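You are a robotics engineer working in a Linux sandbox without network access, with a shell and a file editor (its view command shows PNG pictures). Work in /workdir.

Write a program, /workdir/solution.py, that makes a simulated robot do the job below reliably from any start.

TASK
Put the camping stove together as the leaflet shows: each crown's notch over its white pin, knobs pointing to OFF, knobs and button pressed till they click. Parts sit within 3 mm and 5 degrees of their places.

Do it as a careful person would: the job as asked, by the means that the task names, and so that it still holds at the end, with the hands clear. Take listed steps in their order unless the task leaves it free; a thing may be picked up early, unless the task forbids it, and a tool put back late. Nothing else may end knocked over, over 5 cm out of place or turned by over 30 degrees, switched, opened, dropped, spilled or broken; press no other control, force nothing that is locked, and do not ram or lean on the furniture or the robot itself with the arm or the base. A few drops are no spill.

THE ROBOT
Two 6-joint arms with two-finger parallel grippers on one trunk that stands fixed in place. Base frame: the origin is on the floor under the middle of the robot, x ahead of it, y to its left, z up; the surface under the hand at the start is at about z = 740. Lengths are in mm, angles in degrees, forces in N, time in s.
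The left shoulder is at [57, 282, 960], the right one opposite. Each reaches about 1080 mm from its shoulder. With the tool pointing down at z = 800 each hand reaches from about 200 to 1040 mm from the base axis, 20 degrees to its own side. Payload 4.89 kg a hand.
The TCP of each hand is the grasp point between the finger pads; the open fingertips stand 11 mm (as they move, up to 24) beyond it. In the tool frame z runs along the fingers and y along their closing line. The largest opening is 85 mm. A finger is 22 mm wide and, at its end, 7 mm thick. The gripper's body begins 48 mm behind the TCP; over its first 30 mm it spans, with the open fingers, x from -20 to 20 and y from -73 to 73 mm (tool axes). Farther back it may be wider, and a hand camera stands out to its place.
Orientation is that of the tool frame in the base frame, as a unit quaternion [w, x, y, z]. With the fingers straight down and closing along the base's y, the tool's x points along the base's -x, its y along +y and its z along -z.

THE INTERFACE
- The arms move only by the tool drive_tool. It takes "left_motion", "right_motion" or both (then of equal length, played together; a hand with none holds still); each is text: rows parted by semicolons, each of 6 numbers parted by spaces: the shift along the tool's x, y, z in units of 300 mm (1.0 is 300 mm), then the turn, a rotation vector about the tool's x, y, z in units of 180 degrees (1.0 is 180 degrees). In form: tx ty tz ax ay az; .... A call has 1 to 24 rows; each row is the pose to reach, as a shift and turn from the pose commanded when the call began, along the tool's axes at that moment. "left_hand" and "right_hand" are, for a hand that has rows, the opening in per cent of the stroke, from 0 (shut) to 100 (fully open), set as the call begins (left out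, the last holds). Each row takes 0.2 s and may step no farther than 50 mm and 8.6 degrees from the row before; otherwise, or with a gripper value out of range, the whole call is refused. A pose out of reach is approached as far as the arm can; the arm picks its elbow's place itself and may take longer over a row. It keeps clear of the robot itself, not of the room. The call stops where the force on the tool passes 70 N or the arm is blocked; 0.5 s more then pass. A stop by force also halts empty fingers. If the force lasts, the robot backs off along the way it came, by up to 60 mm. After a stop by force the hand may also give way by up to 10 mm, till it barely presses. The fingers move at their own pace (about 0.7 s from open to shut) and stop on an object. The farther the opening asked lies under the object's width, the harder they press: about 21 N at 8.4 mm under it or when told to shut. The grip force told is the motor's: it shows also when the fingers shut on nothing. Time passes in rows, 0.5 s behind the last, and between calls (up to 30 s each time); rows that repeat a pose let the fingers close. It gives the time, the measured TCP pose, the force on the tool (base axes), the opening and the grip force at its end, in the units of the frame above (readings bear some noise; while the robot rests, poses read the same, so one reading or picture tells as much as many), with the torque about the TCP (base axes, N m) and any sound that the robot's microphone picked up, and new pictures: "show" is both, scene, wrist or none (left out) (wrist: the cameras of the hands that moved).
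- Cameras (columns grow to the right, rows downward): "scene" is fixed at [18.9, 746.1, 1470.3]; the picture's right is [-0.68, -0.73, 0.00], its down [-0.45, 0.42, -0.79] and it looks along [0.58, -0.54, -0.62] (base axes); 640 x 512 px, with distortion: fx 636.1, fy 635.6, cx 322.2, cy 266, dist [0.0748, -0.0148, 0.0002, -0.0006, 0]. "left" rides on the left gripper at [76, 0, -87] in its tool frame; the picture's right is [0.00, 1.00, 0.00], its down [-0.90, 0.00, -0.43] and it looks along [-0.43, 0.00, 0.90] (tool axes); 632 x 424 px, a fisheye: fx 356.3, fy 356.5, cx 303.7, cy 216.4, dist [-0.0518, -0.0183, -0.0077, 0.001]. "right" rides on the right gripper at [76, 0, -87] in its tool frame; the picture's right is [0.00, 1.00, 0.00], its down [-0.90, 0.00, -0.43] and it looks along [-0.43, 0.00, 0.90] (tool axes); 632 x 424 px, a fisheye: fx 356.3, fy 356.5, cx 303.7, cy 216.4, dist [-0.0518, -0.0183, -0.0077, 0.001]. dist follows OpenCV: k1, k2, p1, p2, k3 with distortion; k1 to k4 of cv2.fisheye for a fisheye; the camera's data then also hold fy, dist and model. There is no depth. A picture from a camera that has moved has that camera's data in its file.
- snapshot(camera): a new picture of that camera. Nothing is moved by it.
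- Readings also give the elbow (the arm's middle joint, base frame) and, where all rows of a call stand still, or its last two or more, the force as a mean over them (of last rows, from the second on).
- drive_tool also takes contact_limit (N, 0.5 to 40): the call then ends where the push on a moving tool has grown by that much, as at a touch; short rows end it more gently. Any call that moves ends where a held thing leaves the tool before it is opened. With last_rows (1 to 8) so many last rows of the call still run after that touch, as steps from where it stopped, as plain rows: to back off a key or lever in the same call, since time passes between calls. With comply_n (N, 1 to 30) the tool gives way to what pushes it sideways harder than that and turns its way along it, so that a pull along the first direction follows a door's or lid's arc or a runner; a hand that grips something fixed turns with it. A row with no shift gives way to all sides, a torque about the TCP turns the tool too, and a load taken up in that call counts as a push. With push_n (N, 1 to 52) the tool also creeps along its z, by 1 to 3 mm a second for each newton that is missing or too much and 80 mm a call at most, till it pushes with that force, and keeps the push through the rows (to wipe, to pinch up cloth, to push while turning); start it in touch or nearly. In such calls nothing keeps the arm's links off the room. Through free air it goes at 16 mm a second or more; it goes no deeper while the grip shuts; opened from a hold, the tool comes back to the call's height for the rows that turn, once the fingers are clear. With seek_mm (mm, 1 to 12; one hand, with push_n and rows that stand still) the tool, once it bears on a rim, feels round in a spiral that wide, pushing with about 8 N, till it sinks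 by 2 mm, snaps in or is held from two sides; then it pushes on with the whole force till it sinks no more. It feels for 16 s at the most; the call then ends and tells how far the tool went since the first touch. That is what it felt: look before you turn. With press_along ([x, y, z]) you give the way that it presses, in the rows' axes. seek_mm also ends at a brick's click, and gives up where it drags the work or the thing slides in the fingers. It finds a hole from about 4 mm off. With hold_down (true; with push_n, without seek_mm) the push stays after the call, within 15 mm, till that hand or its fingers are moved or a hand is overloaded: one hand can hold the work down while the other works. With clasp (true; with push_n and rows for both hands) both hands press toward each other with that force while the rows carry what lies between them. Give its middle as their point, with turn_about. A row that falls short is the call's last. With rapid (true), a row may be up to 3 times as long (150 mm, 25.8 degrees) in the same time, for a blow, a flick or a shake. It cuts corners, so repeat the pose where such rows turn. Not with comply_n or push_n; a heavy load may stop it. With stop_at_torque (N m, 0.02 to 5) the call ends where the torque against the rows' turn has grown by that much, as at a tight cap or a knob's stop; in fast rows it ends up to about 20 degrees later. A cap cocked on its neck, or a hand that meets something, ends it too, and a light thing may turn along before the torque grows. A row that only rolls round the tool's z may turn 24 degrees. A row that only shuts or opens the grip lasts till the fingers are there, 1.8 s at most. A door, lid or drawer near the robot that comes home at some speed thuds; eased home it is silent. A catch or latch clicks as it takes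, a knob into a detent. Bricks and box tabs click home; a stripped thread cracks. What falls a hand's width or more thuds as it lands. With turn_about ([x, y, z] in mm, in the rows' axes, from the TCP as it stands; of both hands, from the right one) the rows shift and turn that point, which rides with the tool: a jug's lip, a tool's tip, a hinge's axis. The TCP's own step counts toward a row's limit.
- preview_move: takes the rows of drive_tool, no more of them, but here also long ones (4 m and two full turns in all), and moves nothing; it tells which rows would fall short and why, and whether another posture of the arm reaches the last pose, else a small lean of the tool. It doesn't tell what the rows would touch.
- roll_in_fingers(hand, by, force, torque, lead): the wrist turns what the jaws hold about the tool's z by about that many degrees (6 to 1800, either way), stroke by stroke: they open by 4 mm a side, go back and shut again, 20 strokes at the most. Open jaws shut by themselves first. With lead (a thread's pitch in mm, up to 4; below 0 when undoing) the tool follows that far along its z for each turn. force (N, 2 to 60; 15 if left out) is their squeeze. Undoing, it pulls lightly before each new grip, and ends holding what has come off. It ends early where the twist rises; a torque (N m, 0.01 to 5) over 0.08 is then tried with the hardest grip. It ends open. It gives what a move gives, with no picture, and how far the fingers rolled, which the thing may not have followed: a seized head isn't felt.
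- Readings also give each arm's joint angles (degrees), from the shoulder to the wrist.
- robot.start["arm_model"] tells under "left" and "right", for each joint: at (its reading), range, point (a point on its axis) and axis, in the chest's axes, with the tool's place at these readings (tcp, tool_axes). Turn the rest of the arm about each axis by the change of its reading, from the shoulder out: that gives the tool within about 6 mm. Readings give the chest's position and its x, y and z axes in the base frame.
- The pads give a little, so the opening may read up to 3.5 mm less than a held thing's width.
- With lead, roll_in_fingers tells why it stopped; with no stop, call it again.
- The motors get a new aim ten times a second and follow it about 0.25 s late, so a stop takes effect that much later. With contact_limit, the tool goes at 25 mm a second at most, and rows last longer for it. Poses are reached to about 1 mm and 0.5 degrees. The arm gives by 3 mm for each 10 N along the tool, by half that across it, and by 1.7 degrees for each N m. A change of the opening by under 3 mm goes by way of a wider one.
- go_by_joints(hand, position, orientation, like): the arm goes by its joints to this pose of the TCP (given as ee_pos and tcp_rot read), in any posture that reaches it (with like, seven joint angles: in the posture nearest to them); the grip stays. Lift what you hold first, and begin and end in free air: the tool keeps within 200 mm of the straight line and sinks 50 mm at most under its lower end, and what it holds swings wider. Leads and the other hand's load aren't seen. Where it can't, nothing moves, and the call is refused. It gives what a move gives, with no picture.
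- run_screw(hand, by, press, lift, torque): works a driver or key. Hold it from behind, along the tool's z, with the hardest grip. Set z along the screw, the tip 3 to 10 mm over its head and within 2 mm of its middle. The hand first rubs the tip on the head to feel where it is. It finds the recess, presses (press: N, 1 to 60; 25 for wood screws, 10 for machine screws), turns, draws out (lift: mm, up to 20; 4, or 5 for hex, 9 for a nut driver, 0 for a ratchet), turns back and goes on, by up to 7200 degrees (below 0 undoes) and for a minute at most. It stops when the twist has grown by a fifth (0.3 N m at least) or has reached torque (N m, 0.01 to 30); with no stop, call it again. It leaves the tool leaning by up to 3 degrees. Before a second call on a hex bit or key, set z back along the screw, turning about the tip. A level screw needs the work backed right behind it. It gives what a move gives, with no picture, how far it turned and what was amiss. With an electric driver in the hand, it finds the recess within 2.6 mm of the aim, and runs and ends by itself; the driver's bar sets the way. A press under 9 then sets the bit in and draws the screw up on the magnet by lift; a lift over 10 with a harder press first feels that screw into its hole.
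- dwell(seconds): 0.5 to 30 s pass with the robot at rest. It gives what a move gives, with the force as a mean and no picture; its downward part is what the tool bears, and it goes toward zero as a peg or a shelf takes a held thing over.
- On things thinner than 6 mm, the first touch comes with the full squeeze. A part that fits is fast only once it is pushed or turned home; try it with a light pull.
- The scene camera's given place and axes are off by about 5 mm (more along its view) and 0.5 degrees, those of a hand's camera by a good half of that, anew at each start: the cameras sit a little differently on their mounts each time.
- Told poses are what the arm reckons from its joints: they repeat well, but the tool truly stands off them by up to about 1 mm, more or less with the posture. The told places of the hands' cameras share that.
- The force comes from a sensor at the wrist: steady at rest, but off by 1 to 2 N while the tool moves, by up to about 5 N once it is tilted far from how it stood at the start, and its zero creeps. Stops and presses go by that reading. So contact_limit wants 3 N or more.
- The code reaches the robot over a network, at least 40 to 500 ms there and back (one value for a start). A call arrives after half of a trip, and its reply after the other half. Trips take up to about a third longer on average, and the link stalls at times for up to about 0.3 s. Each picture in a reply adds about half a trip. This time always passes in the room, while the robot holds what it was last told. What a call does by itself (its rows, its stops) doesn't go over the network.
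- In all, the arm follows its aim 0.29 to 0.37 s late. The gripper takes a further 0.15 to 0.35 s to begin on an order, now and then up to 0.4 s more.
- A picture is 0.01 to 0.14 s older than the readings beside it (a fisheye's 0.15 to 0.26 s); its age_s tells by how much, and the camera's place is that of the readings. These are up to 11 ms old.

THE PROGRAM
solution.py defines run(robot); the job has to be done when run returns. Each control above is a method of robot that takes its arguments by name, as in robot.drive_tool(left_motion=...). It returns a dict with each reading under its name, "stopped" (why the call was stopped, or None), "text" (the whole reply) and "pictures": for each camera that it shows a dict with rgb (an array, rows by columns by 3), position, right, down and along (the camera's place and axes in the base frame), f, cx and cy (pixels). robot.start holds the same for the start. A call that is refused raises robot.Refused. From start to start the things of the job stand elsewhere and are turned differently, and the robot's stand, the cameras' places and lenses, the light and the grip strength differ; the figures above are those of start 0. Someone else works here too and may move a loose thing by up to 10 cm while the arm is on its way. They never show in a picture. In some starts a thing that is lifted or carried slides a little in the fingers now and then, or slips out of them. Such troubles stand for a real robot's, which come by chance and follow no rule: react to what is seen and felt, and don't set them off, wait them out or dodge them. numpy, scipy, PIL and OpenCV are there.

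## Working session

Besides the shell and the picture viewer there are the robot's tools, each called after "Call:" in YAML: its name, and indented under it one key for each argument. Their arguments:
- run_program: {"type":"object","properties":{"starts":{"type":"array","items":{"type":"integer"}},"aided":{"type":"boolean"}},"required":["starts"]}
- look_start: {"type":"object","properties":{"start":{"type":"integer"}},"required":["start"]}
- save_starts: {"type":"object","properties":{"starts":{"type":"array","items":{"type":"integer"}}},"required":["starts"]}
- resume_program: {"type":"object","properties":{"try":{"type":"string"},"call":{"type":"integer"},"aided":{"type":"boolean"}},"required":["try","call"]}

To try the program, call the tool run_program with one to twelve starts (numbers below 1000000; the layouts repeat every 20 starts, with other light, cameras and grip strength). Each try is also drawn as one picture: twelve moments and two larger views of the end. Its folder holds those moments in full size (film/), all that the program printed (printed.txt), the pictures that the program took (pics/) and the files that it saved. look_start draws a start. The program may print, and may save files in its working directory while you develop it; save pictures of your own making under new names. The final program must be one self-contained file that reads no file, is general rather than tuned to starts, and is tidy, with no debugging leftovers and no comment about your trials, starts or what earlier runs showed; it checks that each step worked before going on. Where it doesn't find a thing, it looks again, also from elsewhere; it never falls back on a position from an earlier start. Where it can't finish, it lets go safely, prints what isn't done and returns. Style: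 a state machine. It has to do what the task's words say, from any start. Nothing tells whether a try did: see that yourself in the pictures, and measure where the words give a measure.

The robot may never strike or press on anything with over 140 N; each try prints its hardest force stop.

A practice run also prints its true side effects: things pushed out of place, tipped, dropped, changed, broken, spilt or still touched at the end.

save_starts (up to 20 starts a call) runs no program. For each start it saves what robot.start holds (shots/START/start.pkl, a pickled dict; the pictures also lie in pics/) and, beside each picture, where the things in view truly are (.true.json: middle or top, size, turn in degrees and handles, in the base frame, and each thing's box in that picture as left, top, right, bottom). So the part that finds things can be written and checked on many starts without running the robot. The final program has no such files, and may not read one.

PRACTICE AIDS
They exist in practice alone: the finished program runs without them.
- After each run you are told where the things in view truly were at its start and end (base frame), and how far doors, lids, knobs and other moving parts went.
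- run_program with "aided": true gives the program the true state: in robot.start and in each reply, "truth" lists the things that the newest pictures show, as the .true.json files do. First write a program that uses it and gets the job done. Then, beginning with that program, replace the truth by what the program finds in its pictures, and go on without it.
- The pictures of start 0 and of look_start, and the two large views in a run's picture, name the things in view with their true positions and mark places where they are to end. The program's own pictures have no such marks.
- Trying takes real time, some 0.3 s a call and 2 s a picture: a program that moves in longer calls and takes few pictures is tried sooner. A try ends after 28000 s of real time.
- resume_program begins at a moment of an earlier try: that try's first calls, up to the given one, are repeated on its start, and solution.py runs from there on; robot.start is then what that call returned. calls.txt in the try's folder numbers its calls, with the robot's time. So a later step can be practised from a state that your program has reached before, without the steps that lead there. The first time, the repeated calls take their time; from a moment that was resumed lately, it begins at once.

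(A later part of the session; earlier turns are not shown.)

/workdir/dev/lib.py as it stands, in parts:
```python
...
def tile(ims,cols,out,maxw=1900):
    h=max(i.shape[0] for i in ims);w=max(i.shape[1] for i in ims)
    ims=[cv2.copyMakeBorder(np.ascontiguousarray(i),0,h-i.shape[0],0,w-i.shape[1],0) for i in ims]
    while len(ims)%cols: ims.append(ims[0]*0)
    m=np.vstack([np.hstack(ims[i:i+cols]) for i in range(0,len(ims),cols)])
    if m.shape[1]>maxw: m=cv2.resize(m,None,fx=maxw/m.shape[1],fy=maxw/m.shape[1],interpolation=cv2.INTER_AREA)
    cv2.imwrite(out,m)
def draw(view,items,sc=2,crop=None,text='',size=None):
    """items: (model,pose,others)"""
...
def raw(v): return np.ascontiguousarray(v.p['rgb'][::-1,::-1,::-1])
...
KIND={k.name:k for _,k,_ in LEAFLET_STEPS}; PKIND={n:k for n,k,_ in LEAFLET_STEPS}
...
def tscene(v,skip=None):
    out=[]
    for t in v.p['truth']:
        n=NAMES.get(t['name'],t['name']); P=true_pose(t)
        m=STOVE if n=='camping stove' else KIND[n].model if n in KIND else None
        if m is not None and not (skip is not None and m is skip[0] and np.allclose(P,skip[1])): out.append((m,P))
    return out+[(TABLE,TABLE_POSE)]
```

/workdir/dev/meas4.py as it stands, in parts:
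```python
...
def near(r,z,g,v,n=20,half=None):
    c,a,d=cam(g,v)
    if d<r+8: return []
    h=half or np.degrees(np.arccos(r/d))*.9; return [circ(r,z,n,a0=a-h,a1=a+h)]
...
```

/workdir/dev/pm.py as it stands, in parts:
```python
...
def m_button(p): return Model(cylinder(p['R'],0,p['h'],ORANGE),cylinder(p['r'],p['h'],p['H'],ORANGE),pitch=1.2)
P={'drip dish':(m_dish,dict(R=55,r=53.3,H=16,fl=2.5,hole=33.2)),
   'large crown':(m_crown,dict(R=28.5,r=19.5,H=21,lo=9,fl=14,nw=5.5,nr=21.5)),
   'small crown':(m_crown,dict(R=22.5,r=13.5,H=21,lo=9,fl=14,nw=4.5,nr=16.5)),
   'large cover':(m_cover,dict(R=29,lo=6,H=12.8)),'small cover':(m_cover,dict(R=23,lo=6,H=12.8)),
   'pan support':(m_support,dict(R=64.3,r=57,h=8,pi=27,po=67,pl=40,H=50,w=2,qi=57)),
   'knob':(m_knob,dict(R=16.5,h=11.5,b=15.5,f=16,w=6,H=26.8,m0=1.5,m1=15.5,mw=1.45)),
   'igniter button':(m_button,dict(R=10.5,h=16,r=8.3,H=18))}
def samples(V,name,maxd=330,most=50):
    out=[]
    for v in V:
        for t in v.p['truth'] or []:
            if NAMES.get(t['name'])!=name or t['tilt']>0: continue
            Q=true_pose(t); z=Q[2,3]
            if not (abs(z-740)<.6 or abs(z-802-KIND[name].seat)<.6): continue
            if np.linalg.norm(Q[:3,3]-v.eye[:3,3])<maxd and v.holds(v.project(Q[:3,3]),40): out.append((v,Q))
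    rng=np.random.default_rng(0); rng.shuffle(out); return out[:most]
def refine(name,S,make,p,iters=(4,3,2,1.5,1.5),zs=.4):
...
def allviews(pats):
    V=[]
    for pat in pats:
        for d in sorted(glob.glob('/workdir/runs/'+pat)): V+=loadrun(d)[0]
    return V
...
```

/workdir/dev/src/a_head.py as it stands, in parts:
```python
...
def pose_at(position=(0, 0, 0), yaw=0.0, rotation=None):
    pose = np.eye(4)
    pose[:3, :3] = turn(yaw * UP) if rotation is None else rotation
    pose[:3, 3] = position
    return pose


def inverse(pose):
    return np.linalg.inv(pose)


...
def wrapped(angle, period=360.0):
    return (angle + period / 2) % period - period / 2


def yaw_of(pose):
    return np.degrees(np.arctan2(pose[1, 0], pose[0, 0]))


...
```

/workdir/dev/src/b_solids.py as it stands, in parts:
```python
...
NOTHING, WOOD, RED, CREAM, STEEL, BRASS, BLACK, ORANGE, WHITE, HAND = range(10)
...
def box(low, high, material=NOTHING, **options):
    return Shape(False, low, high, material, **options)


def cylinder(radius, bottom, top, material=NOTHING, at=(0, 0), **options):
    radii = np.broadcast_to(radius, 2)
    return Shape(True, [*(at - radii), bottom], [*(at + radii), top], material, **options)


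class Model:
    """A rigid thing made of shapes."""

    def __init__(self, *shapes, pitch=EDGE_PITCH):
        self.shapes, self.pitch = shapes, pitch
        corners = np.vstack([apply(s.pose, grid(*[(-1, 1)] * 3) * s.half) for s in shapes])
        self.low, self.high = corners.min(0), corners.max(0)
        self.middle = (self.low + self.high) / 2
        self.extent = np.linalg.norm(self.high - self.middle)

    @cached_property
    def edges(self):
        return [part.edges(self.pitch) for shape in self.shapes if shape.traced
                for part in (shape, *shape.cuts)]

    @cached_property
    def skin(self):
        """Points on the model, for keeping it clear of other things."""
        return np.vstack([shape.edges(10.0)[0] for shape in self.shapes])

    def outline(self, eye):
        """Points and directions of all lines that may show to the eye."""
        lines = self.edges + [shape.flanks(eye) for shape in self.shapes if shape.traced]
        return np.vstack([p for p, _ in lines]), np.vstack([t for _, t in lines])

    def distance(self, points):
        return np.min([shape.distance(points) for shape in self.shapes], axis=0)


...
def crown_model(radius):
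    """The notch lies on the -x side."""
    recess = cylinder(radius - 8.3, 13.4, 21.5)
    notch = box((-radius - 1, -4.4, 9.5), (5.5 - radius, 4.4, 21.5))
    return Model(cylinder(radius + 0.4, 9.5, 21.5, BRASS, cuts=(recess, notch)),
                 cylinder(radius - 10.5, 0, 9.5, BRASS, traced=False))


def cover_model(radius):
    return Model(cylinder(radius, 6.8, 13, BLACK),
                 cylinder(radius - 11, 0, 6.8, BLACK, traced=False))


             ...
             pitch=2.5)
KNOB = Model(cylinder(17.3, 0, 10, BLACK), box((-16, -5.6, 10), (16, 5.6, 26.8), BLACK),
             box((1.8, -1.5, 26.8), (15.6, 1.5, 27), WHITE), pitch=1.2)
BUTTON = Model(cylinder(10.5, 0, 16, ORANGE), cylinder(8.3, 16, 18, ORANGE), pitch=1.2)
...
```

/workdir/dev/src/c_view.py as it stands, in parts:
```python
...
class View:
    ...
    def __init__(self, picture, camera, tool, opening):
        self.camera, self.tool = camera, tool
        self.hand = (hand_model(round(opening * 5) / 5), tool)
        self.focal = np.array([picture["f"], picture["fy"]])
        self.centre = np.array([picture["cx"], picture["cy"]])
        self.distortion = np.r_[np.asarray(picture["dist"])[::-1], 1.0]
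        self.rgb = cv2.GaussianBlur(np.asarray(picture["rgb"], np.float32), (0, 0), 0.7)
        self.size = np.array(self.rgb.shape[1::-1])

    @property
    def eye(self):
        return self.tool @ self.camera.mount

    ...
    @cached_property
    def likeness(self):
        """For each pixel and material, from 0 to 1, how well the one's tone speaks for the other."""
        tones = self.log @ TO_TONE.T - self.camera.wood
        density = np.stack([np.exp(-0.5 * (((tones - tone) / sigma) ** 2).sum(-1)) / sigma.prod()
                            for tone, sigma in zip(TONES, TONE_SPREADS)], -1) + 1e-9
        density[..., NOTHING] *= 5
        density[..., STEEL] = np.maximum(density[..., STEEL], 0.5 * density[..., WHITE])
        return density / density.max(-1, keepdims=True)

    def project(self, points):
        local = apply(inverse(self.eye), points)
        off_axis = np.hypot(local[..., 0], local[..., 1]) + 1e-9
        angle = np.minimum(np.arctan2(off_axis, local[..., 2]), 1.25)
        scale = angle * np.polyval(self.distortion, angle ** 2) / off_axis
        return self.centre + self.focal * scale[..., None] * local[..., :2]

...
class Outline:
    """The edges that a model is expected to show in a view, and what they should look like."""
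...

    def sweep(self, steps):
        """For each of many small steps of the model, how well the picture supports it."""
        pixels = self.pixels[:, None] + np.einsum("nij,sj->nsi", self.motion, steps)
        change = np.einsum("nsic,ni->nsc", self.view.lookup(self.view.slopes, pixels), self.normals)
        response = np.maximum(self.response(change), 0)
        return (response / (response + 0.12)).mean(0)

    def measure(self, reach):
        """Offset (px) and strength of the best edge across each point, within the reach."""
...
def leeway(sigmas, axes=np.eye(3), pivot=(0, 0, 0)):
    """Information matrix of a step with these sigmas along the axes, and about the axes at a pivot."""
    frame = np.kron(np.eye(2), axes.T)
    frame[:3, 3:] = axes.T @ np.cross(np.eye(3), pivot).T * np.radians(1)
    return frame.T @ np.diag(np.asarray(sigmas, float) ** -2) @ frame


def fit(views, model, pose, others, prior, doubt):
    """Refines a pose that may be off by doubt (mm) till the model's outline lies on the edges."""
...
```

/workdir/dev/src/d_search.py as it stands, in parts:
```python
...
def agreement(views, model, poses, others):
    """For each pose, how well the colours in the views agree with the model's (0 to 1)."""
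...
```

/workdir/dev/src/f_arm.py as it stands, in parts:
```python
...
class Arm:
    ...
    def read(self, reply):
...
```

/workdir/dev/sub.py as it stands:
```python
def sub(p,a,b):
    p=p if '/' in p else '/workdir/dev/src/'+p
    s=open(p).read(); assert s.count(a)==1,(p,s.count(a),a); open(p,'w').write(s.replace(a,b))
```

View /workdir/dev/m.png

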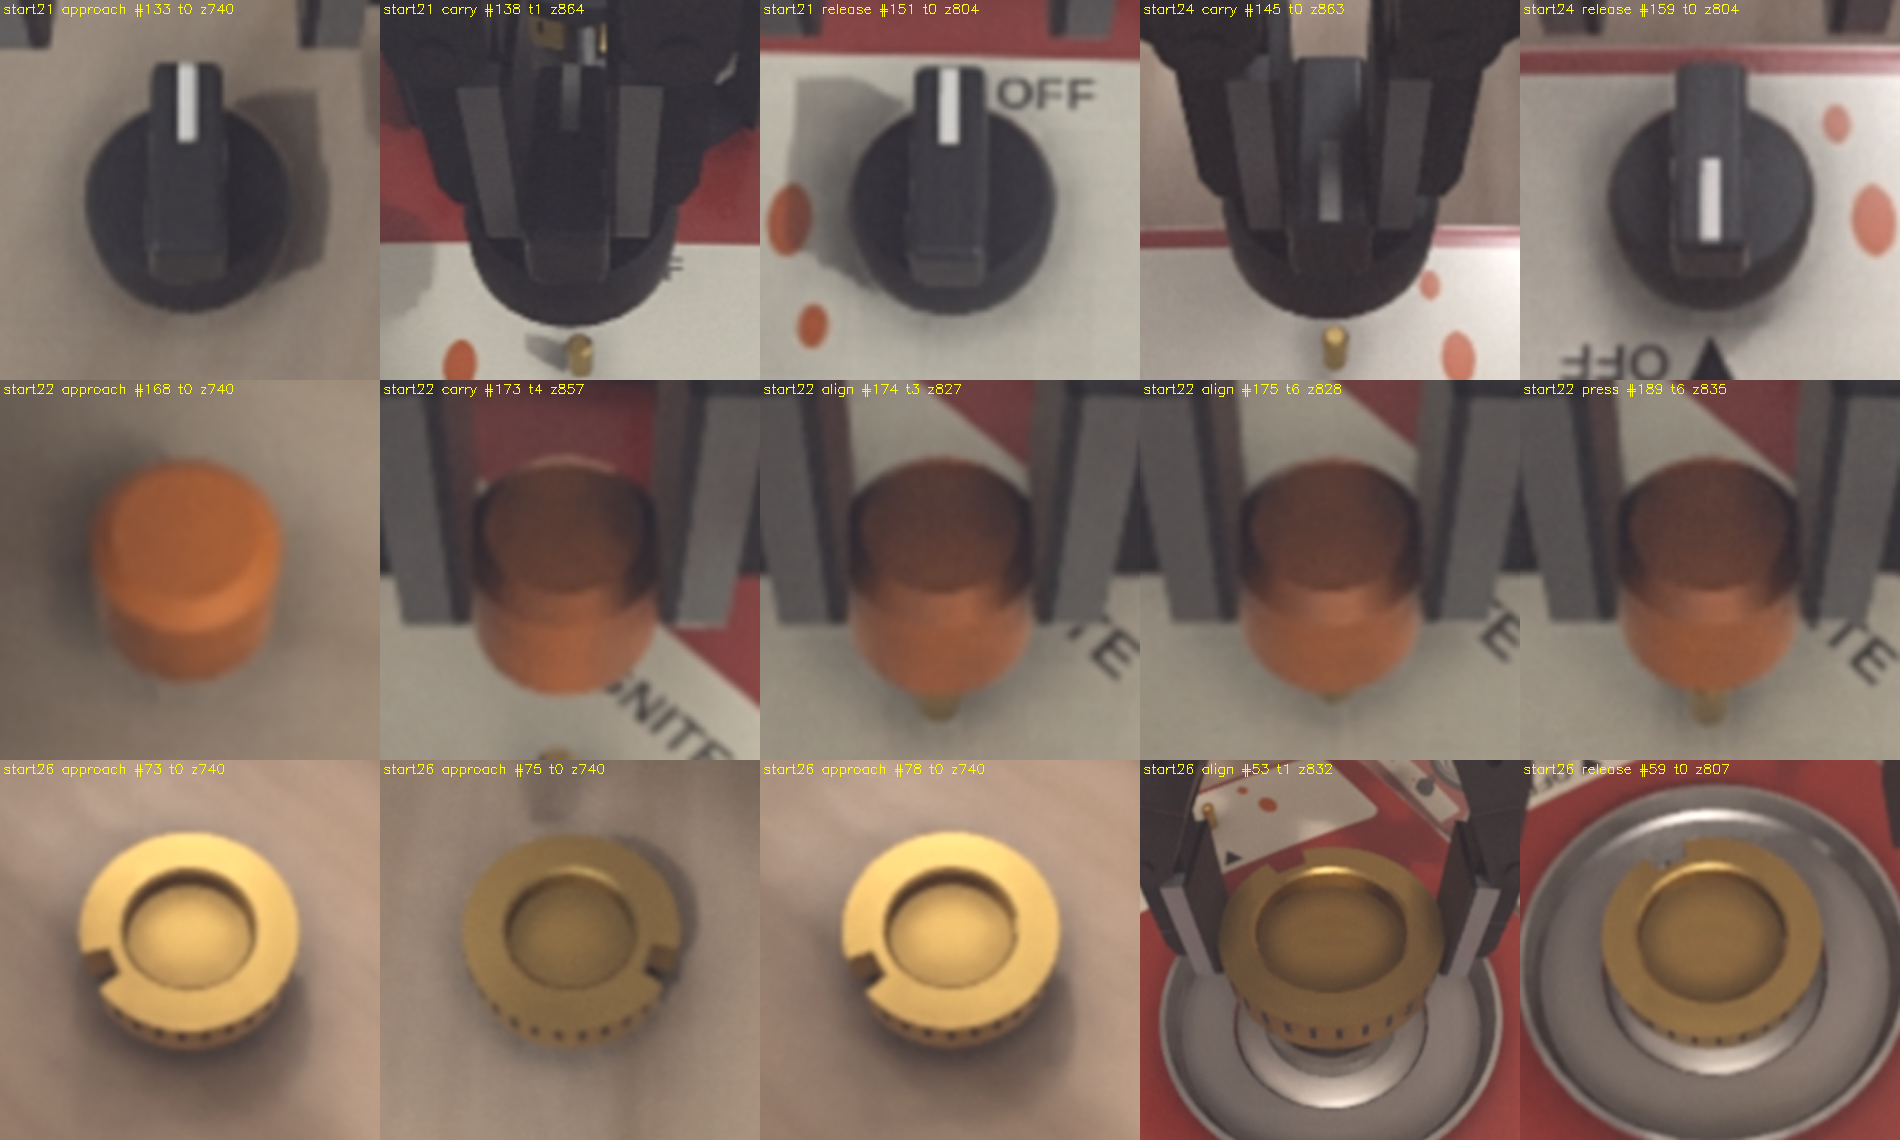

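```bash
cd /workdir/dev && python3 - <<'EOF'
s=open('pm.py').read()
a=s.index("P={'drip"); b=s.index('def samples')
s=s[:a]+'''P={'drip dish':(m_dish,dict(R=56,r=53.8,H=16,fl=2.7,hole=33.5)),
   'large crown':(m_crown,dict(R=28.9,r=20.2,H=21.5,lo=9.5,fl=13.4,nw=4.4,nr=23)),
   'small crown':(m_crown,dict(R=22.9,r=14.2,H=21.5,lo=9.5,fl=13.4,nw=4.4,nr=17)),
   'large cover':(m_cover,dict(R=29,lo=6.8,H=13)),'small cover':(m_cover,dict(R=23,lo=6.8,H=13)),
   'pan support':(m_support,dict(R=65,r=57.7,h=8,pi=27,po=69.6,pl=40.5,H=50,w=2.4,qi=57.7)),
   'knob':(m_knob,dict(R=17.3,h=12,b=16,f=16,w=5.8,H=26.8,m0=1.8,m1=15.6,mw=1.5)),
   'igniter button':(m_button,dict(R=10.5,h=16,r=8.3,H=18))}
'''+s[b:]
s=s.replace("maxd=330,most=50","maxd=290,most=60")
open('pm.py','w').write(s)
EOF
export OMP_NUM_THREADS=1; python3 pm.py '010*' "drip dish,large crown,small crown,large cover,small cover" > /tmp/a.txt & python3 pm.py '010*' "pan support,knob,igniter button" > /tmp/b.txt; wait; cat /tmp/a.txt /tmp/b.txt
cat > u3.py <<'EOF'
from pm import *
V=allviews(['010*']); make,p=P['knob']
S=samples(V,'knob',most=500)
for nm,sel in (('table',[s for s in S if s[1][2,3]<750]),('stove',[s for s in S if s[1][2,3]>750])):
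    print(nm); q,poses=refine('knob',sel[:50],make,p)
ims=[draw(v,[(make(q),a,tscene(v,(KNOB,Q)))],6,8,'',470) for (v,Q),a in list(zip(sel,poses))[:8]]
tile(ims,4,'m.png')
EOF
python3 u3.py
```

```text
drip dish 60 R=56.07(0.05) r=53.83(0.06) H=15.90(0.14) fl=2.78(0.23) hole=33.57(0.06) sup 0.69 dz 0.00
large crown 60 R=28.93(0.05) r=20.33(0.09) H=21.03(0.16) lo=9.06(0.20) fl=12.56(0.36) nw=5.26(0.14) nr=22.97(0.19) sup 0.81 dz -0.00
small crown 60 R=22.91(0.05) r=14.29(0.09) H=21.27(0.16) lo=9.01(0.21) fl=12.67(0.46) nw=4.15(0.13) nr=17.00(0.18) sup 0.78 dz -0.00
large cover 60 R=28.97(0.06) lo=6.15(0.22) H=12.33(0.21) sup 0.83 dz -0.00
small cover 60 R=23.00(0.07) lo=5.66(0.27) H=11.94(0.19) sup 0.73 dz -0.00
table
knob 31 R=17.76(0.08) h=10.29(0.41) b=16.38(0.19) f=16.09(0.20) w=5.30(0.13) H=27.06(0.20) m0=1.78(0.21) m1=15.60(0.25) mw=1.49(0.05) sup 0.93 dz -0.01
stove
knob 50 R=17.80(0.06) h=10.11(0.33) b=16.27(0.16) f=16.06(0.19) w=5.57(0.11) H=26.88(0.17) m0=1.70(0.19) m1=15.45(0.21) mw=1.49(0.05) sup 0.91 dz -0.01bash:  3361 Killed                     python3 pm.py '010*' "pan support,knob,igniter button" > /tmp/b.txt
```

View /workdir/dev/m.png

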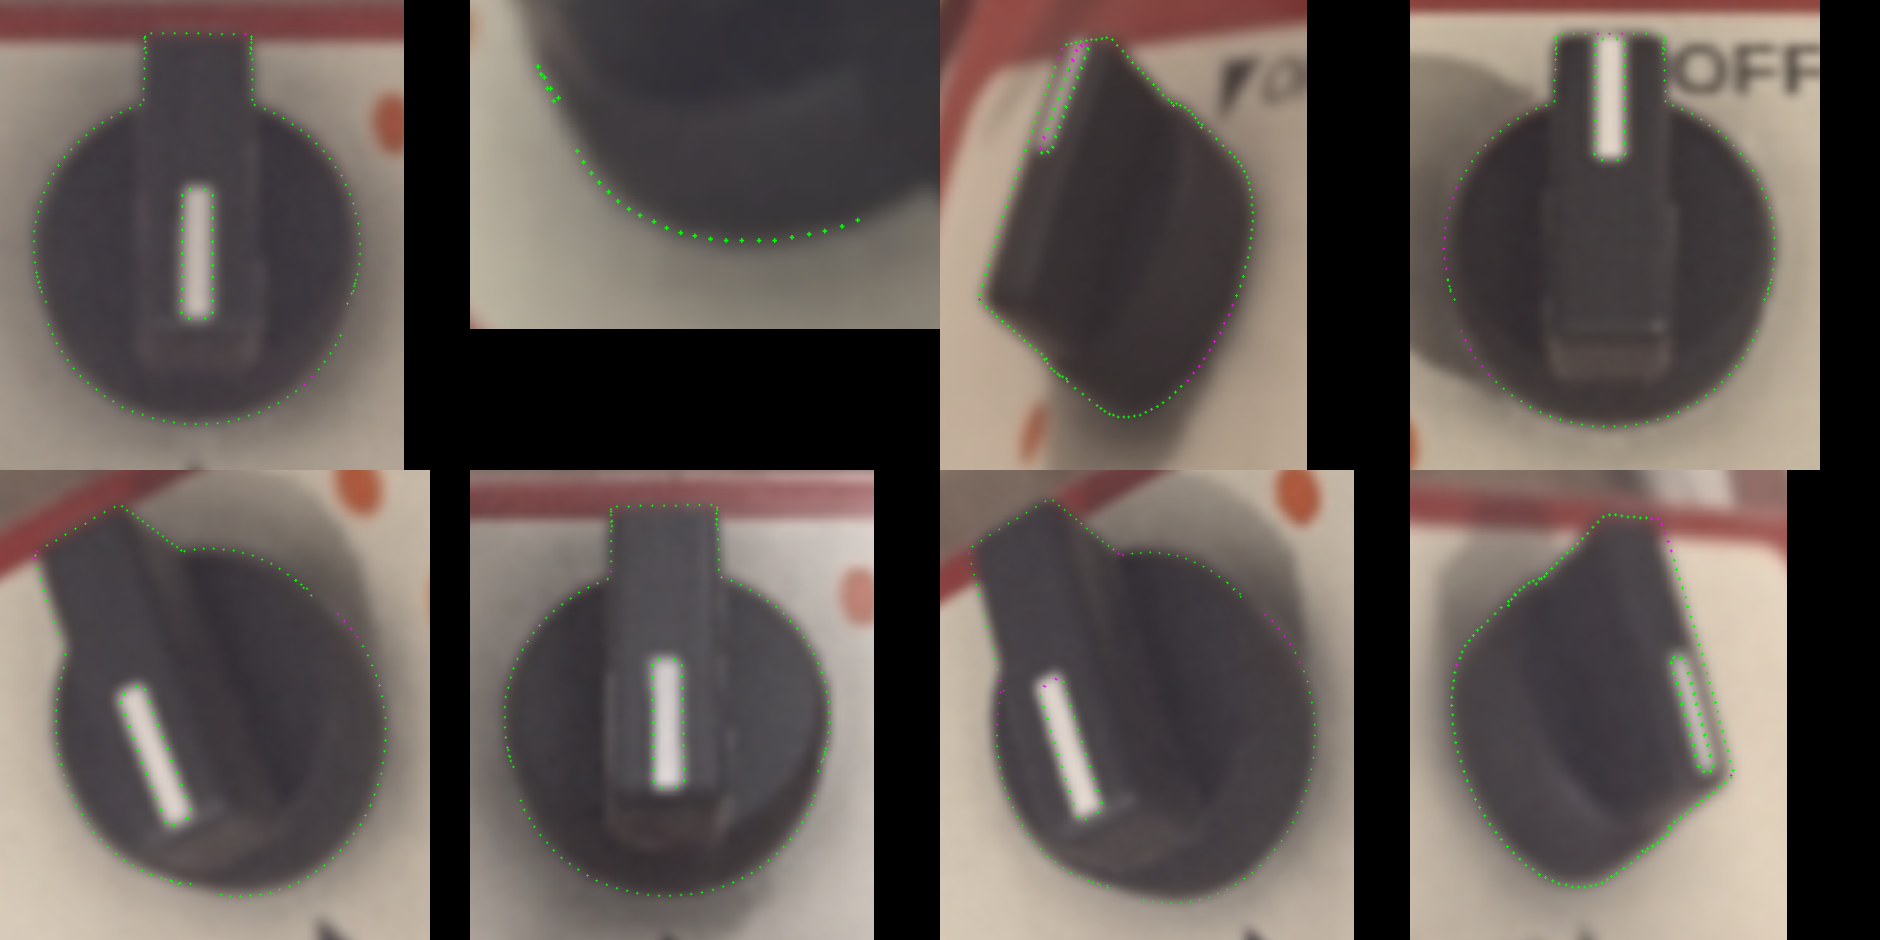

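```bash
cd /workdir/dev && free -m | head -2 && python3 - <<'EOF'
from sub import sub
sub('c_view.py','''        self.rgb = cv2.GaussianBlur(np.asarray(picture["rgb"], np.float32), (0, 0), 0.7)
        self.size = np.array(self.rgb.shape[1::-1])
''','''        self.raw = np.asarray(picture["rgb"])
        self.size = np.array(self.raw.shape[1::-1])
''')
sub('c_view.py','''    @cached_property
    def log(self):''','''    @cached_property
    def rgb(self):
        return cv2.GaussianBlur(self.raw.astype(np.float32), (0, 0), 0.7)

    @cached_property
    def log(self):''')
sub('c_view.py','''    def sweep(self, steps):
        """For each of many small steps of the model, how well the picture supports it."""
        pixels = self.pixels[:, None] + np.einsum("nij,sj->nsi", self.motion, steps)
        change''','''    def sweep(self, poses):
        """For each of many poses near the outline's own, how well the picture supports it."""
        moves = np.asarray(poses) @ inverse(self.pose)
        pixels = self.view.project(np.einsum("sij,nj->nsi", moves[:, :3, :3], self.points) + moves[:, :3, 3])
        change''')
sub('b_solids.py','''    recess = cylinder(radius - 8.3, 13.4, 21.5)
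    notch = box((-radius - 1, -4.4, 9.5), (5.5 - radius, 4.4, 21.5))
    return Model(cylinder(radius + 0.4, 9.5, 21.5, BRASS, cuts=(recess, notch)),
                 cylinder(radius - 10.5, 0, 9.5, BRASS, traced=False))''','''    recess = cylinder(radius - 8.2, 12.6, 21.1)
    notch = box((-radius - 1, -0.184 * radius, 9), (5.5 - radius, 0.184 * radius, 21.1))
    return Model(cylinder(radius + 0.4, 9, 21.1, BRASS, cuts=(recess, notch)),
                 cylinder(radius - 10.5, 0, 9, BRASS, traced=False))''')
sub('b_solids.py','''cylinder(radius, 6.8, 13, BLACK),
                 cylinder(radius - 11, 0, 6.8, BLACK''','''cylinder(radius, 6, 12.3, BLACK),
                 cylinder(radius - 11, 0, 6, BLACK''')
sub('b_solids.py','''cylinder(17.3, 0, 10, BLACK), box((-16, -5.6, 10), (16, 5.6, 26.8), BLACK),
             box((1.8, -1.5, 26.8), (15.6, 1.5, 27), WHITE)''','''cylinder(17.8, 0, 10.2, BLACK), box((-16.2, -5.5, 10.2), (16.2, 5.5, 26.9), BLACK),
             box((1.7, -1.5, 26.9), (15.5, 1.5, 27.1), WHITE)''')
EOF
export OMP_NUM_THREADS=1; python3 pm.py '010*' "pan support,igniter button"; grep -h -A3 "w 33" ../runs/010*/log.txt | grep -c plan; for s in 21 25 26; do awk '/w 33/{f=1} f&&/hand.: 0.0/{print; f=0}' ../runs/010_start$s/log.txt | cut -c1-120; done
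cat > u4.py <<'EOF'
from pm import *
V=allviews(['010*'])
def edge_scores(views,model,poses,others):
    out=np.zeros(len(poses))
    for v in views:
        for i,P in enumerate(poses):
            o=Outline(v,model,P,[v.hand,*others])
            if len(o)>5: st=o.measure(2.5)[1]; out[i]+=(st/(st+.12)-.3).sum()
    return out
for name in sys.argv[1].split(','):
    k=KIND[name]; res=[]
    S=[(v,Q) for v,Q in samples(V,name,520,900) if Q[2,3]<750][:50]
    for v,Q in S:
        oth=tscene(v,(k.model,Q)); f=fit([v],k.model,Q@pose_at(yaw=77),oth,leeway((8,8,.7,.2,.2,.01)),4.)
        if f.count<60: continue
        poses=[f.pose@pose_at(yaw=y) for y in np.arange(0,k.period,k.period/45)]
        t=time.time(); a=agreement([v],k.model,poses,oth); t1=time.time(); e=edge_scores([v],k.model,poses,oth); t2=time.time()
        er=np.abs([wrapped(yaw_of(p)-yaw_of(Q),k.period) for p in poses]); z=lambda x:(x-x.mean())/x.std()
        res.append((np.linalg.norm(Q[:3,3]-v.eye[:3,3]),er[a.argmax()],er[e.argmax()],er[(z(a)+z(e)).argmax()]))
        for c in('rgb','log','slopes','likeness'): v.__dict__.pop(c,None)
    r=np.array(res); near=r[:,0]<260
    print(name,'near',near.sum(),(r[near,1:]>12).sum(0),'far',(~near).sum(),(r[~near,1:]>12).sum(0),'%.2f %.2f'%(t1-t,t2-t1))
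EOF
python3 u4.py "large crown,small crown" & python3 u4.py "knob,pan support"; wait
```

```text
               total        used        free      shared  buff/cache   available
Mem:            3984         350        3390          13         462        3634
pan support 60 R=65.02(0.08) r=57.38(0.12) h=7.66(0.25) pi=28.23(0.17) po=69.63(0.08) pl=40.36(0.16) H=49.07(0.16) w=2.31(0.05) qi=60.09(0.15) sup 0.74 dz -0.01
igniter button 29 R=10.39(0.07) h=15.68(0.31) r=8.46(0.91) H=17.95(1.11) sup 0.93 dz -0.00
1
   #184 t539 r rows 5 {'right_hand': 0.0} [558.9 -41.4 767.5] F [ 0.5 -0.4  0.3] op 33.3 
large crown near 6 [0 0 0] far 39 [10  6  6] 0.15 0.25
small crown near 10 [2 0 0] far 26 [11  9  7] 0.13 0.21
knob near 7 [0 0 0] far 30 [5 3 3] 0.12 0.35
pan support near 13 [0 0 0] far 32 [0 0 0] 0.19 0.64
```

```bash
cd /workdir; ls; ls dev dev/src runs; wc -l dev/src/*; cat dev/build.sh; cat dev/src/a_head.py dev/src/b_solids.py
```

```text
dev
pics
runs
shots
solution.py
start0
dev:
base.py
build.sh
camvar.py
col.py
ex1.py
ex2.py
ex3.py
ex4.py
g1.pkl
g2.pkl
g3.pkl
lay.py
lib.py
m.png
m2.png
m3.png
m4.png
m5.png
meas1.py
meas2.py
meas3.py
meas4.py
mont.py
pl.sh
plotlay.py
pm.py
sc0.png
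sc12.png
sc16.png
sc4.png
sc8.png
sm.py
src
sub.py
t1.py
t2.py
t3.py
t4.py
t4r.py
t5.py
t6.py
t7.py
t8.py
t9.py
truth.py
u1.py
u2.py
u3.py
u4.py
vis0.py
z_harness.py
z_survey.py

dev/src:
a_head.py
b_solids.py
c_view.py
d_search.py
e_parts.py
f_arm.py
g_plan.py
h_job.py

runs:
002_start1
003_start3
004_start3
005_start3
006_start3
007_start20
007_start21
007_start22
007_start23
007_start24
007_start25
007_start26
007_start27
007_start28
007_start29
008_start30
008_start31
008_start32
008_start33
008_start34
008_start35
008_start36
008_start37
008_start38
008_start39
009_start20
009_start3
010_start21
010_start22
010_start24
010_start25
010_start26
010_start28
  119 dev/src/a_head.py
  228 dev/src/b_solids.py
  221 dev/src/c_view.py
  235 dev/src/d_search.py
  101 dev/src/e_parts.py
   98 dev/src/f_arm.py
  240 dev/src/g_plan.py
  369 dev/src/h_job.py
 1611 total
#!/bin/bash
# build.sh [dev]
cd /workdir
python3 - "$@" <<'PY'
import glob,sys
s='\n\n\n'.join(open(f).read().strip('\n') for f in sorted(glob.glob('dev/src/[a-y]_*.py')))+'\n'
if 'dev' in sys.argv[1:]: s+=open('dev/z_harness.py').read()
open('solution.py','w').write(s); compile(s,'solution.py','exec'); print(s.count('\n'),'lines')
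PY
"""Puts a two-burner camping stove together with a two-armed robot.

The job runs as a state machine (class Job). It surveys the table with the hand
cameras, calibrates them, and then takes the parts in the leaflet's order: drip
dishes, crowns, covers, pan supports, knobs, igniter button. Things are located
by fitting the outlines of simple solid models to the pictures.

Lengths are in mm, angles in degrees, forces in N. A pose is a 4 x 4 matrix.
"""
import copy
import heapq
import itertools
from dataclasses import dataclass, field
from enum import Enum, auto
from functools import cached_property, lru_cache
from typing import Callable

import cv2
import numpy as np
from scipy.optimize import least_squares
from scipy.spatial.transform import Rotation

# --------------------------------------------------------------------------
# Poses
# --------------------------------------------------------------------------

UP = np.array([0.0, 0.0, 1.0])
DOWN = np.diag([-1.0, 1.0, -1.0])


def turn(vector):
    """Rotation matrix of a rotation vector."""
    return Rotation.from_rotvec(vector, degrees=True).as_matrix()


def turn_vector(rotation):
    return Rotation.from_matrix(rotation).as_rotvec(degrees=True)


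def pose_at(position=(0, 0, 0), yaw=0.0, rotation=None):
    pose = np.eye(4)
    pose[:3, :3] = turn(yaw * UP) if rotation is None else rotation
    pose[:3, 3] = position
    return pose


def inverse(pose):
    return np.linalg.inv(pose)


def apply(pose, points):
    return np.asarray(points) @ pose[:3, :3].T + pose[:3, 3]


def shifted(pose, shift):
    return pose_at(pose[:3, 3] + shift, rotation=pose[:3, :3])


def raised(pose, height):
    return shifted(pose, height * UP)


def nudged(pose, step):
    """The pose shifted by step[:3] and turned about its origin by step[3:]."""
    return pose_at(pose[:3, 3] + step[:3], rotation=turn(step[3:]) @ pose[:3, :3])


def step_between(first, second):
    """The step that nudges the first pose into the second."""
    return np.r_[second[:3, 3] - first[:3, 3], turn_vector(second[:3, :3] @ first[:3, :3].T)]


def wrapped(angle, period=360.0):
    return (angle + period / 2) % period - period / 2


def yaw_of(pose):
    return np.degrees(np.arctan2(pose[1, 0], pose[0, 0]))


def tilt_of(pose):
    return np.degrees(np.arccos(np.clip(pose[2, 2], -1, 1)))


def levelled(pose):
    return pose_at(pose[:3, 3], yaw_of(pose))


def tool_pose(position, yaw=0.0, lean=(0.0, 0.0)):
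    """Fingers down. At yaw 0 the camera is on the -x side; a lean (0, -a) points them to +x."""
    return pose_at(position, rotation=turn(yaw * UP) @ turn((*lean, 0)) @ DOWN)


def yaw_and_lean(tool):
    x, y, z, w = Rotation.from_matrix(tool[:3, :3] @ DOWN).as_quat()
    yaw = wrapped(2 * np.degrees(np.arctan2(z, w)))
    return yaw, turn_vector(turn(-yaw * UP) @ tool[:3, :3] @ DOWN)[:2]


def gap_between(first, second):
    """Distance of two poses as seen from above."""
    return np.linalg.norm(first[:2, 3] - second[:2, 3])


def unit(vectors):
    return vectors / np.maximum(np.linalg.norm(vectors, axis=-1, keepdims=True), 1e-9)


def grid(*axes):
    """All combinations of the given values, one per row."""
    return np.stack(np.meshgrid(*axes, indexing="ij"), -1).reshape(-1, len(axes)).astype(float)


def spread(half, pitch):
    """Evenly spaced values from -half to half, zero among them."""
    count = int(np.ceil(half / pitch))
    return np.linspace(-half, half, 2 * count + 1)


# --------------------------------------------------------------------------
# Solid models
# --------------------------------------------------------------------------

NOTHING, WOOD, RED, CREAM, STEEL, BRASS, BLACK, ORANGE, WHITE, HAND = range(10)
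EDGE_PITCH = 1.5


class Shape:
    """A box or an upright cylinder, less the shapes that are cut out of it."""

    def __init__(self, is_round, low, high, material, yaw=0.0, lean=0.0, cuts=(), traced=True):
        low, high = np.array(low, float), np.array(high, float)
        self.is_round, self.material, self.cuts, self.traced = is_round, material, cuts, traced
        self.half = (high - low) / 2
        self.pose = pose_at(rotation=turn(yaw * UP) @ turn((0, lean, 0))) @ pose_at((low + high) / 2)
        self.to_local = inverse(self.pose)

    def placed(self, pose):
        """A copy of the shape, moved by a pose."""
        shape = copy.copy(self)
        shape.pose, shape.to_local = pose @ self.pose, inverse(pose @ self.pose)
        shape.cuts = tuple(cut.placed(pose) for cut in self.cuts)
        return shape

    def span(self, origin, rays):
        """Where rays enter and leave the uncut shape, and the axes of those two faces."""
        start = apply(self.to_local, origin) / self.half
        along = rays @ self.to_local[:3, :3].T / self.half
        along[np.abs(along) < 1e-9] = 1e-9
        a, b = (-1 - start) / along, (1 - start) / along
        near, far = np.minimum(a, b), np.maximum(a, b)
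        if self.is_round:
            square = along[:, 0] ** 2 + along[:, 1] ** 2
            middle = -(along[:, :2] @ start[:2]) / square
            half = middle ** 2 - (start[:2] @ start[:2] - 1) / square
            half = np.where(half > 0, np.sqrt(np.abs(half)), -np.inf)
            near[:, :2], far[:, :2] = (middle - half)[:, None], (middle + half)[:, None]
        return near.max(1), far.min(1), near.argmax(1), far.argmin(1)

    def hit(self, origin, rays):
        """Distance to the first hit of each ray (inf for none) and the axis of the face hit."""
        enter, leave, face, _ = self.span(origin, rays)
        spans = [cut.span(origin, rays) for cut in self.cuts]
        for cut_enter, cut_leave, _, cut_face in spans + spans[:-1]:
            within = (cut_enter <= enter + 1e-6) & (enter < cut_leave)
            enter, face = np.where(within, cut_leave, enter), np.where(within, cut_face, face)
        return np.where((enter < leave - 1e-6) & (enter > 0), enter, np.inf), face

    def distance(self, points):
        """Signed distance of points from the uncut shape."""
        local = np.abs(apply(self.to_local, points))
        if self.is_round:
            over = np.stack([np.hypot(local[:, 0], local[:, 1]) - self.half[0],
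                             local[:, 2] - self.half[2]], 1)
        else:
            over = local - self.half
        return np.linalg.norm(np.maximum(over, 0), axis=1) + np.minimum(over.max(1), 0)

    def edges(self, pitch):
        """Points along the shape's edges, and the edges' directions there."""
        points, tangents = [], []
        if self.is_round:
            count = max(12, int(2 * np.pi * self.half[0] / pitch))
            angles = np.arange(count) * 2 * np.pi / count
            for end in (-1, 1):
                points.append(np.c_[np.cos(angles), np.sin(angles), np.full(count, end)])
                tangents.append(np.c_[-np.sin(angles), np.cos(angles), np.zeros(count)])
        else:
            for axis, a, b in itertools.product(range(3), (-1, 1), (-1, 1)):
                count = int(round(2 * self.half[axis] / pitch))
                along = (np.arange(count) + 0.5) * 2 / max(count, 1) - 1
                points.append(np.roll(np.c_[along, np.full(count, a), np.full(count, b)], axis, 1))
                tangents.append(np.tile(np.eye(3)[axis], (count, 1)))
        return (apply(self.pose, np.vstack(points) * self.half),
                unit(np.vstack(tangents) * self.half) @ self.pose[:3, :3].T)

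    def flanks(self, eye):
        """Points along the two side lines of a cylinder as seen from the eye, and directions."""
        x, y, _ = apply(self.to_local, eye)
        count = int(2 * self.half[2] / EDGE_PITCH)
        if not self.is_round or count < 3 or np.hypot(x, y) < 1.5 * self.half[0]:
            return np.empty((0, 3)), np.empty((0, 3))
        angles = np.arctan2(y, x) + np.array([-1, 1]) * np.arccos(self.half[0] / np.hypot(x, y))
        angle, height = grid(angles, np.linspace(-0.8, 0.8, count)).T
        points = np.c_[np.cos(angle), np.sin(angle), height] * self.half
        return apply(self.pose, points), np.tile(UP, (len(points), 1))


def box(low, high, material=NOTHING, **options):
    return Shape(False, low, high, material, **options)


def cylinder(radius, bottom, top, material=NOTHING, at=(0, 0), **options):
    radii = np.broadcast_to(radius, 2)
    return Shape(True, [*(at - radii), bottom], [*(at + radii), top], material, **options)


class Model:
    """A rigid thing made of shapes."""

    def __init__(self, *shapes, pitch=EDGE_PITCH):
        self.shapes, self.pitch = shapes, pitch
        corners = np.vstack([apply(s.pose, grid(*[(-1, 1)] * 3) * s.half) for s in shapes])
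        self.low, self.high = corners.min(0), corners.max(0)
        self.middle = (self.low + self.high) / 2
        self.extent = np.linalg.norm(self.high - self.middle)

    @cached_property
    def edges(self):
        return [part.edges(self.pitch) for shape in self.shapes if shape.traced
                for part in (shape, *shape.cuts)]

    @cached_property
    def skin(self):
        """Points on the model, for keeping it clear of other things."""
        return np.vstack([shape.edges(10.0)[0] for shape in self.shapes])

    def outline(self, eye):
        """Points and directions of all lines that may show to the eye."""
        lines = self.edges + [shape.flanks(eye) for shape in self.shapes if shape.traced]
        return np.vstack([p for p, _ in lines]), np.vstack([t for _, t in lines])

    def distance(self, points):
        return np.min([shape.distance(points) for shape in self.shapes], axis=0)


def cast(scene, origin, rays):
    """First hits of rays in a list of (model, pose): distance, list index, material, face axis."""
    depth = np.full(len(rays), np.inf)
    owner, material, face = (np.full(len(rays), value) for value in (-1, NOTHING, 0))
    for index, (model, pose) in enumerate(scene):
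        middle = apply(pose, model.middle) - origin
        near = np.flatnonzero(middle @ middle - (rays @ middle) ** 2 < model.extent ** 2)
        if len(near) == 0:
            continue
        local_origin, local_rays = apply(inverse(pose), origin), rays[near] @ pose[:3, :3]
        for shape in model.shapes:
            distance, axis = shape.hit(local_origin, local_rays)
            first = distance < depth[near]
            where = near[first]
            depth[where], face[where] = distance[first], axis[first]
            owner[where], material[where] = index, shape.material
    return depth, owner, material, face


# The stove's origin is in the middle of its top, with x towards its back.
STOVE_HEIGHT = 62.0
BURNER_X, STEM_X, SIDE_Y = 35.0, -85.0, 95.0


def stove_model():
    shapes = [box((-125, -190, -STOVE_HEIGHT), (125, 190, -0.2), RED, traced=False),
              box((125, -145, -42), (145, -125, -26), BRASS, traced=False),
              box((-116.1, -170, -0.2), (-50, 170, 0), CREAM)]
    for y, cup in ((SIDE_Y, 23.0), (-SIDE_Y, 17.0)):
        shapes += [cylinder(32.4, 1.2, 1.8, STEEL, (BURNER_X, y)),
                   cylinder(cup, 0, 14, STEEL, (BURNER_X, y), traced=False),
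                   cylinder(2.5, 0, 22, WHITE, (BURNER_X - cup - 3, y), traced=False),
                   cylinder((6.9, 4.15), 0, 0.05, ORANGE, (STEM_X - 0.1, y + 30)),
                   cylinder((3.9, 2.55), 0, 0.05, ORANGE, (STEM_X - 20.1, y + 24))]
    shapes += [cylinder(3, 0, 14, BRASS, (STEM_X, y), traced=False) for y in (SIDE_Y, 0, -SIDE_Y)]
    return Model(*shapes, pitch=2.5)


def crown_model(radius):
    """The notch lies on the -x side."""
    recess = cylinder(radius - 8.2, 12.6, 21.1)
    notch = box((-radius - 1, -0.184 * radius, 9), (5.5 - radius, 0.184 * radius, 21.1))
    return Model(cylinder(radius + 0.4, 9, 21.1, BRASS, cuts=(recess, notch)),
                 cylinder(radius - 10.5, 0, 9, BRASS, traced=False))


def cover_model(radius):
    return Model(cylinder(radius, 6, 12.3, BLACK),
                 cylinder(radius - 11, 0, 6, BLACK, traced=False))


def support_model():
    shapes = [cylinder(65, 0, 8, BLACK, cuts=(cylinder(57.7, 0, 8),))]
    for yaw in (45, 135, 225, 315):
        shapes += [box((27, -2.4, 40.5), (69.6, 2.4, 50), BLACK, yaw=yaw),
                   box((57.7, -2.4, 0), (69.6, 2.4, 40.5), BLACK, yaw=yaw)]
    return Model(*shapes, pitch=2.5)


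STOVE = stove_model()
DISH = Model(cylinder(56, 0, 16, STEEL, cuts=(cylinder(53.8, 2.7, 16), cylinder(33.5, 0, 2.7))),
             pitch=2.5)
KNOB = Model(cylinder(17.8, 0, 10.2, BLACK), box((-16.2, -5.5, 10.2), (16.2, 5.5, 26.9), BLACK),
             box((1.7, -1.5, 26.9), (15.5, 1.5, 27.1), WHITE), pitch=1.2)
BUTTON = Model(cylinder(10.5, 0, 16, ORANGE), cylinder(8.3, 16, 18, ORANGE), pitch=1.2)
LEAFLET = Model(box((0, -210, 0), (193, 210, 3), WHITE), box((0, -210, 0), (3, 210, 314), WHITE, lean=32.5))
TABLE = Model(box((-2000, -2000, -30), (2000, 2000, 0), WOOD, traced=False))


def fingertip(opening):
    """How far the fingertips stand beyond the TCP; the fingers swing on links."""
    return np.sqrt(57.5 ** 2 - (opening / 2 - 5.5) ** 2) - 33.0


@lru_cache(maxsize=None)
def hand_model(opening):
    """The gripper and its camera in the tool frame. Only the pads' faces are exact."""
    inner, tip = opening / 2, fingertip(opening)
    rough = [((-20, -73, -78), (20, 73, -48)), ((30, -25, -125), (105, 25, -72))]
    finger = [((-11, inner, tip - 37.5), (11, inner + 7, tip)),
              ((-9, inner + 7, tip - 37.5), (9, inner + 14, tip - 8)),
              ((-20, inner - 1, -50), (20, inner + 33, tip - 35))]
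    shapes = [cylinder(45, -240, -78, HAND, traced=False)]
    shapes += [box(*corners, HAND, traced=False) for corners in rough]
    for yaw in (0, 180):
        shapes.append(box((-11, inner, tip - 37.5), (11, inner + 0.02, tip), HAND, yaw=yaw))
        shapes += [box(*corners, HAND, yaw=yaw, traced=False) for corners in finger]
    return Model(*shapes)


def separation(first, second, horizon=40.0):
    """Distance between two placed models, each given as (model, pose), up to the horizon."""
    nearest = horizon
    for (model, pose), (other, other_pose) in ((first, second), (second, first)):
        points = apply(inverse(pose) @ other_pose, other.skin)
        points = points[np.all((points > model.low - nearest) & (points < model.high + nearest), axis=1)]
        if len(points):
            nearest = min(nearest, model.distance(points).min())
    return nearest
```

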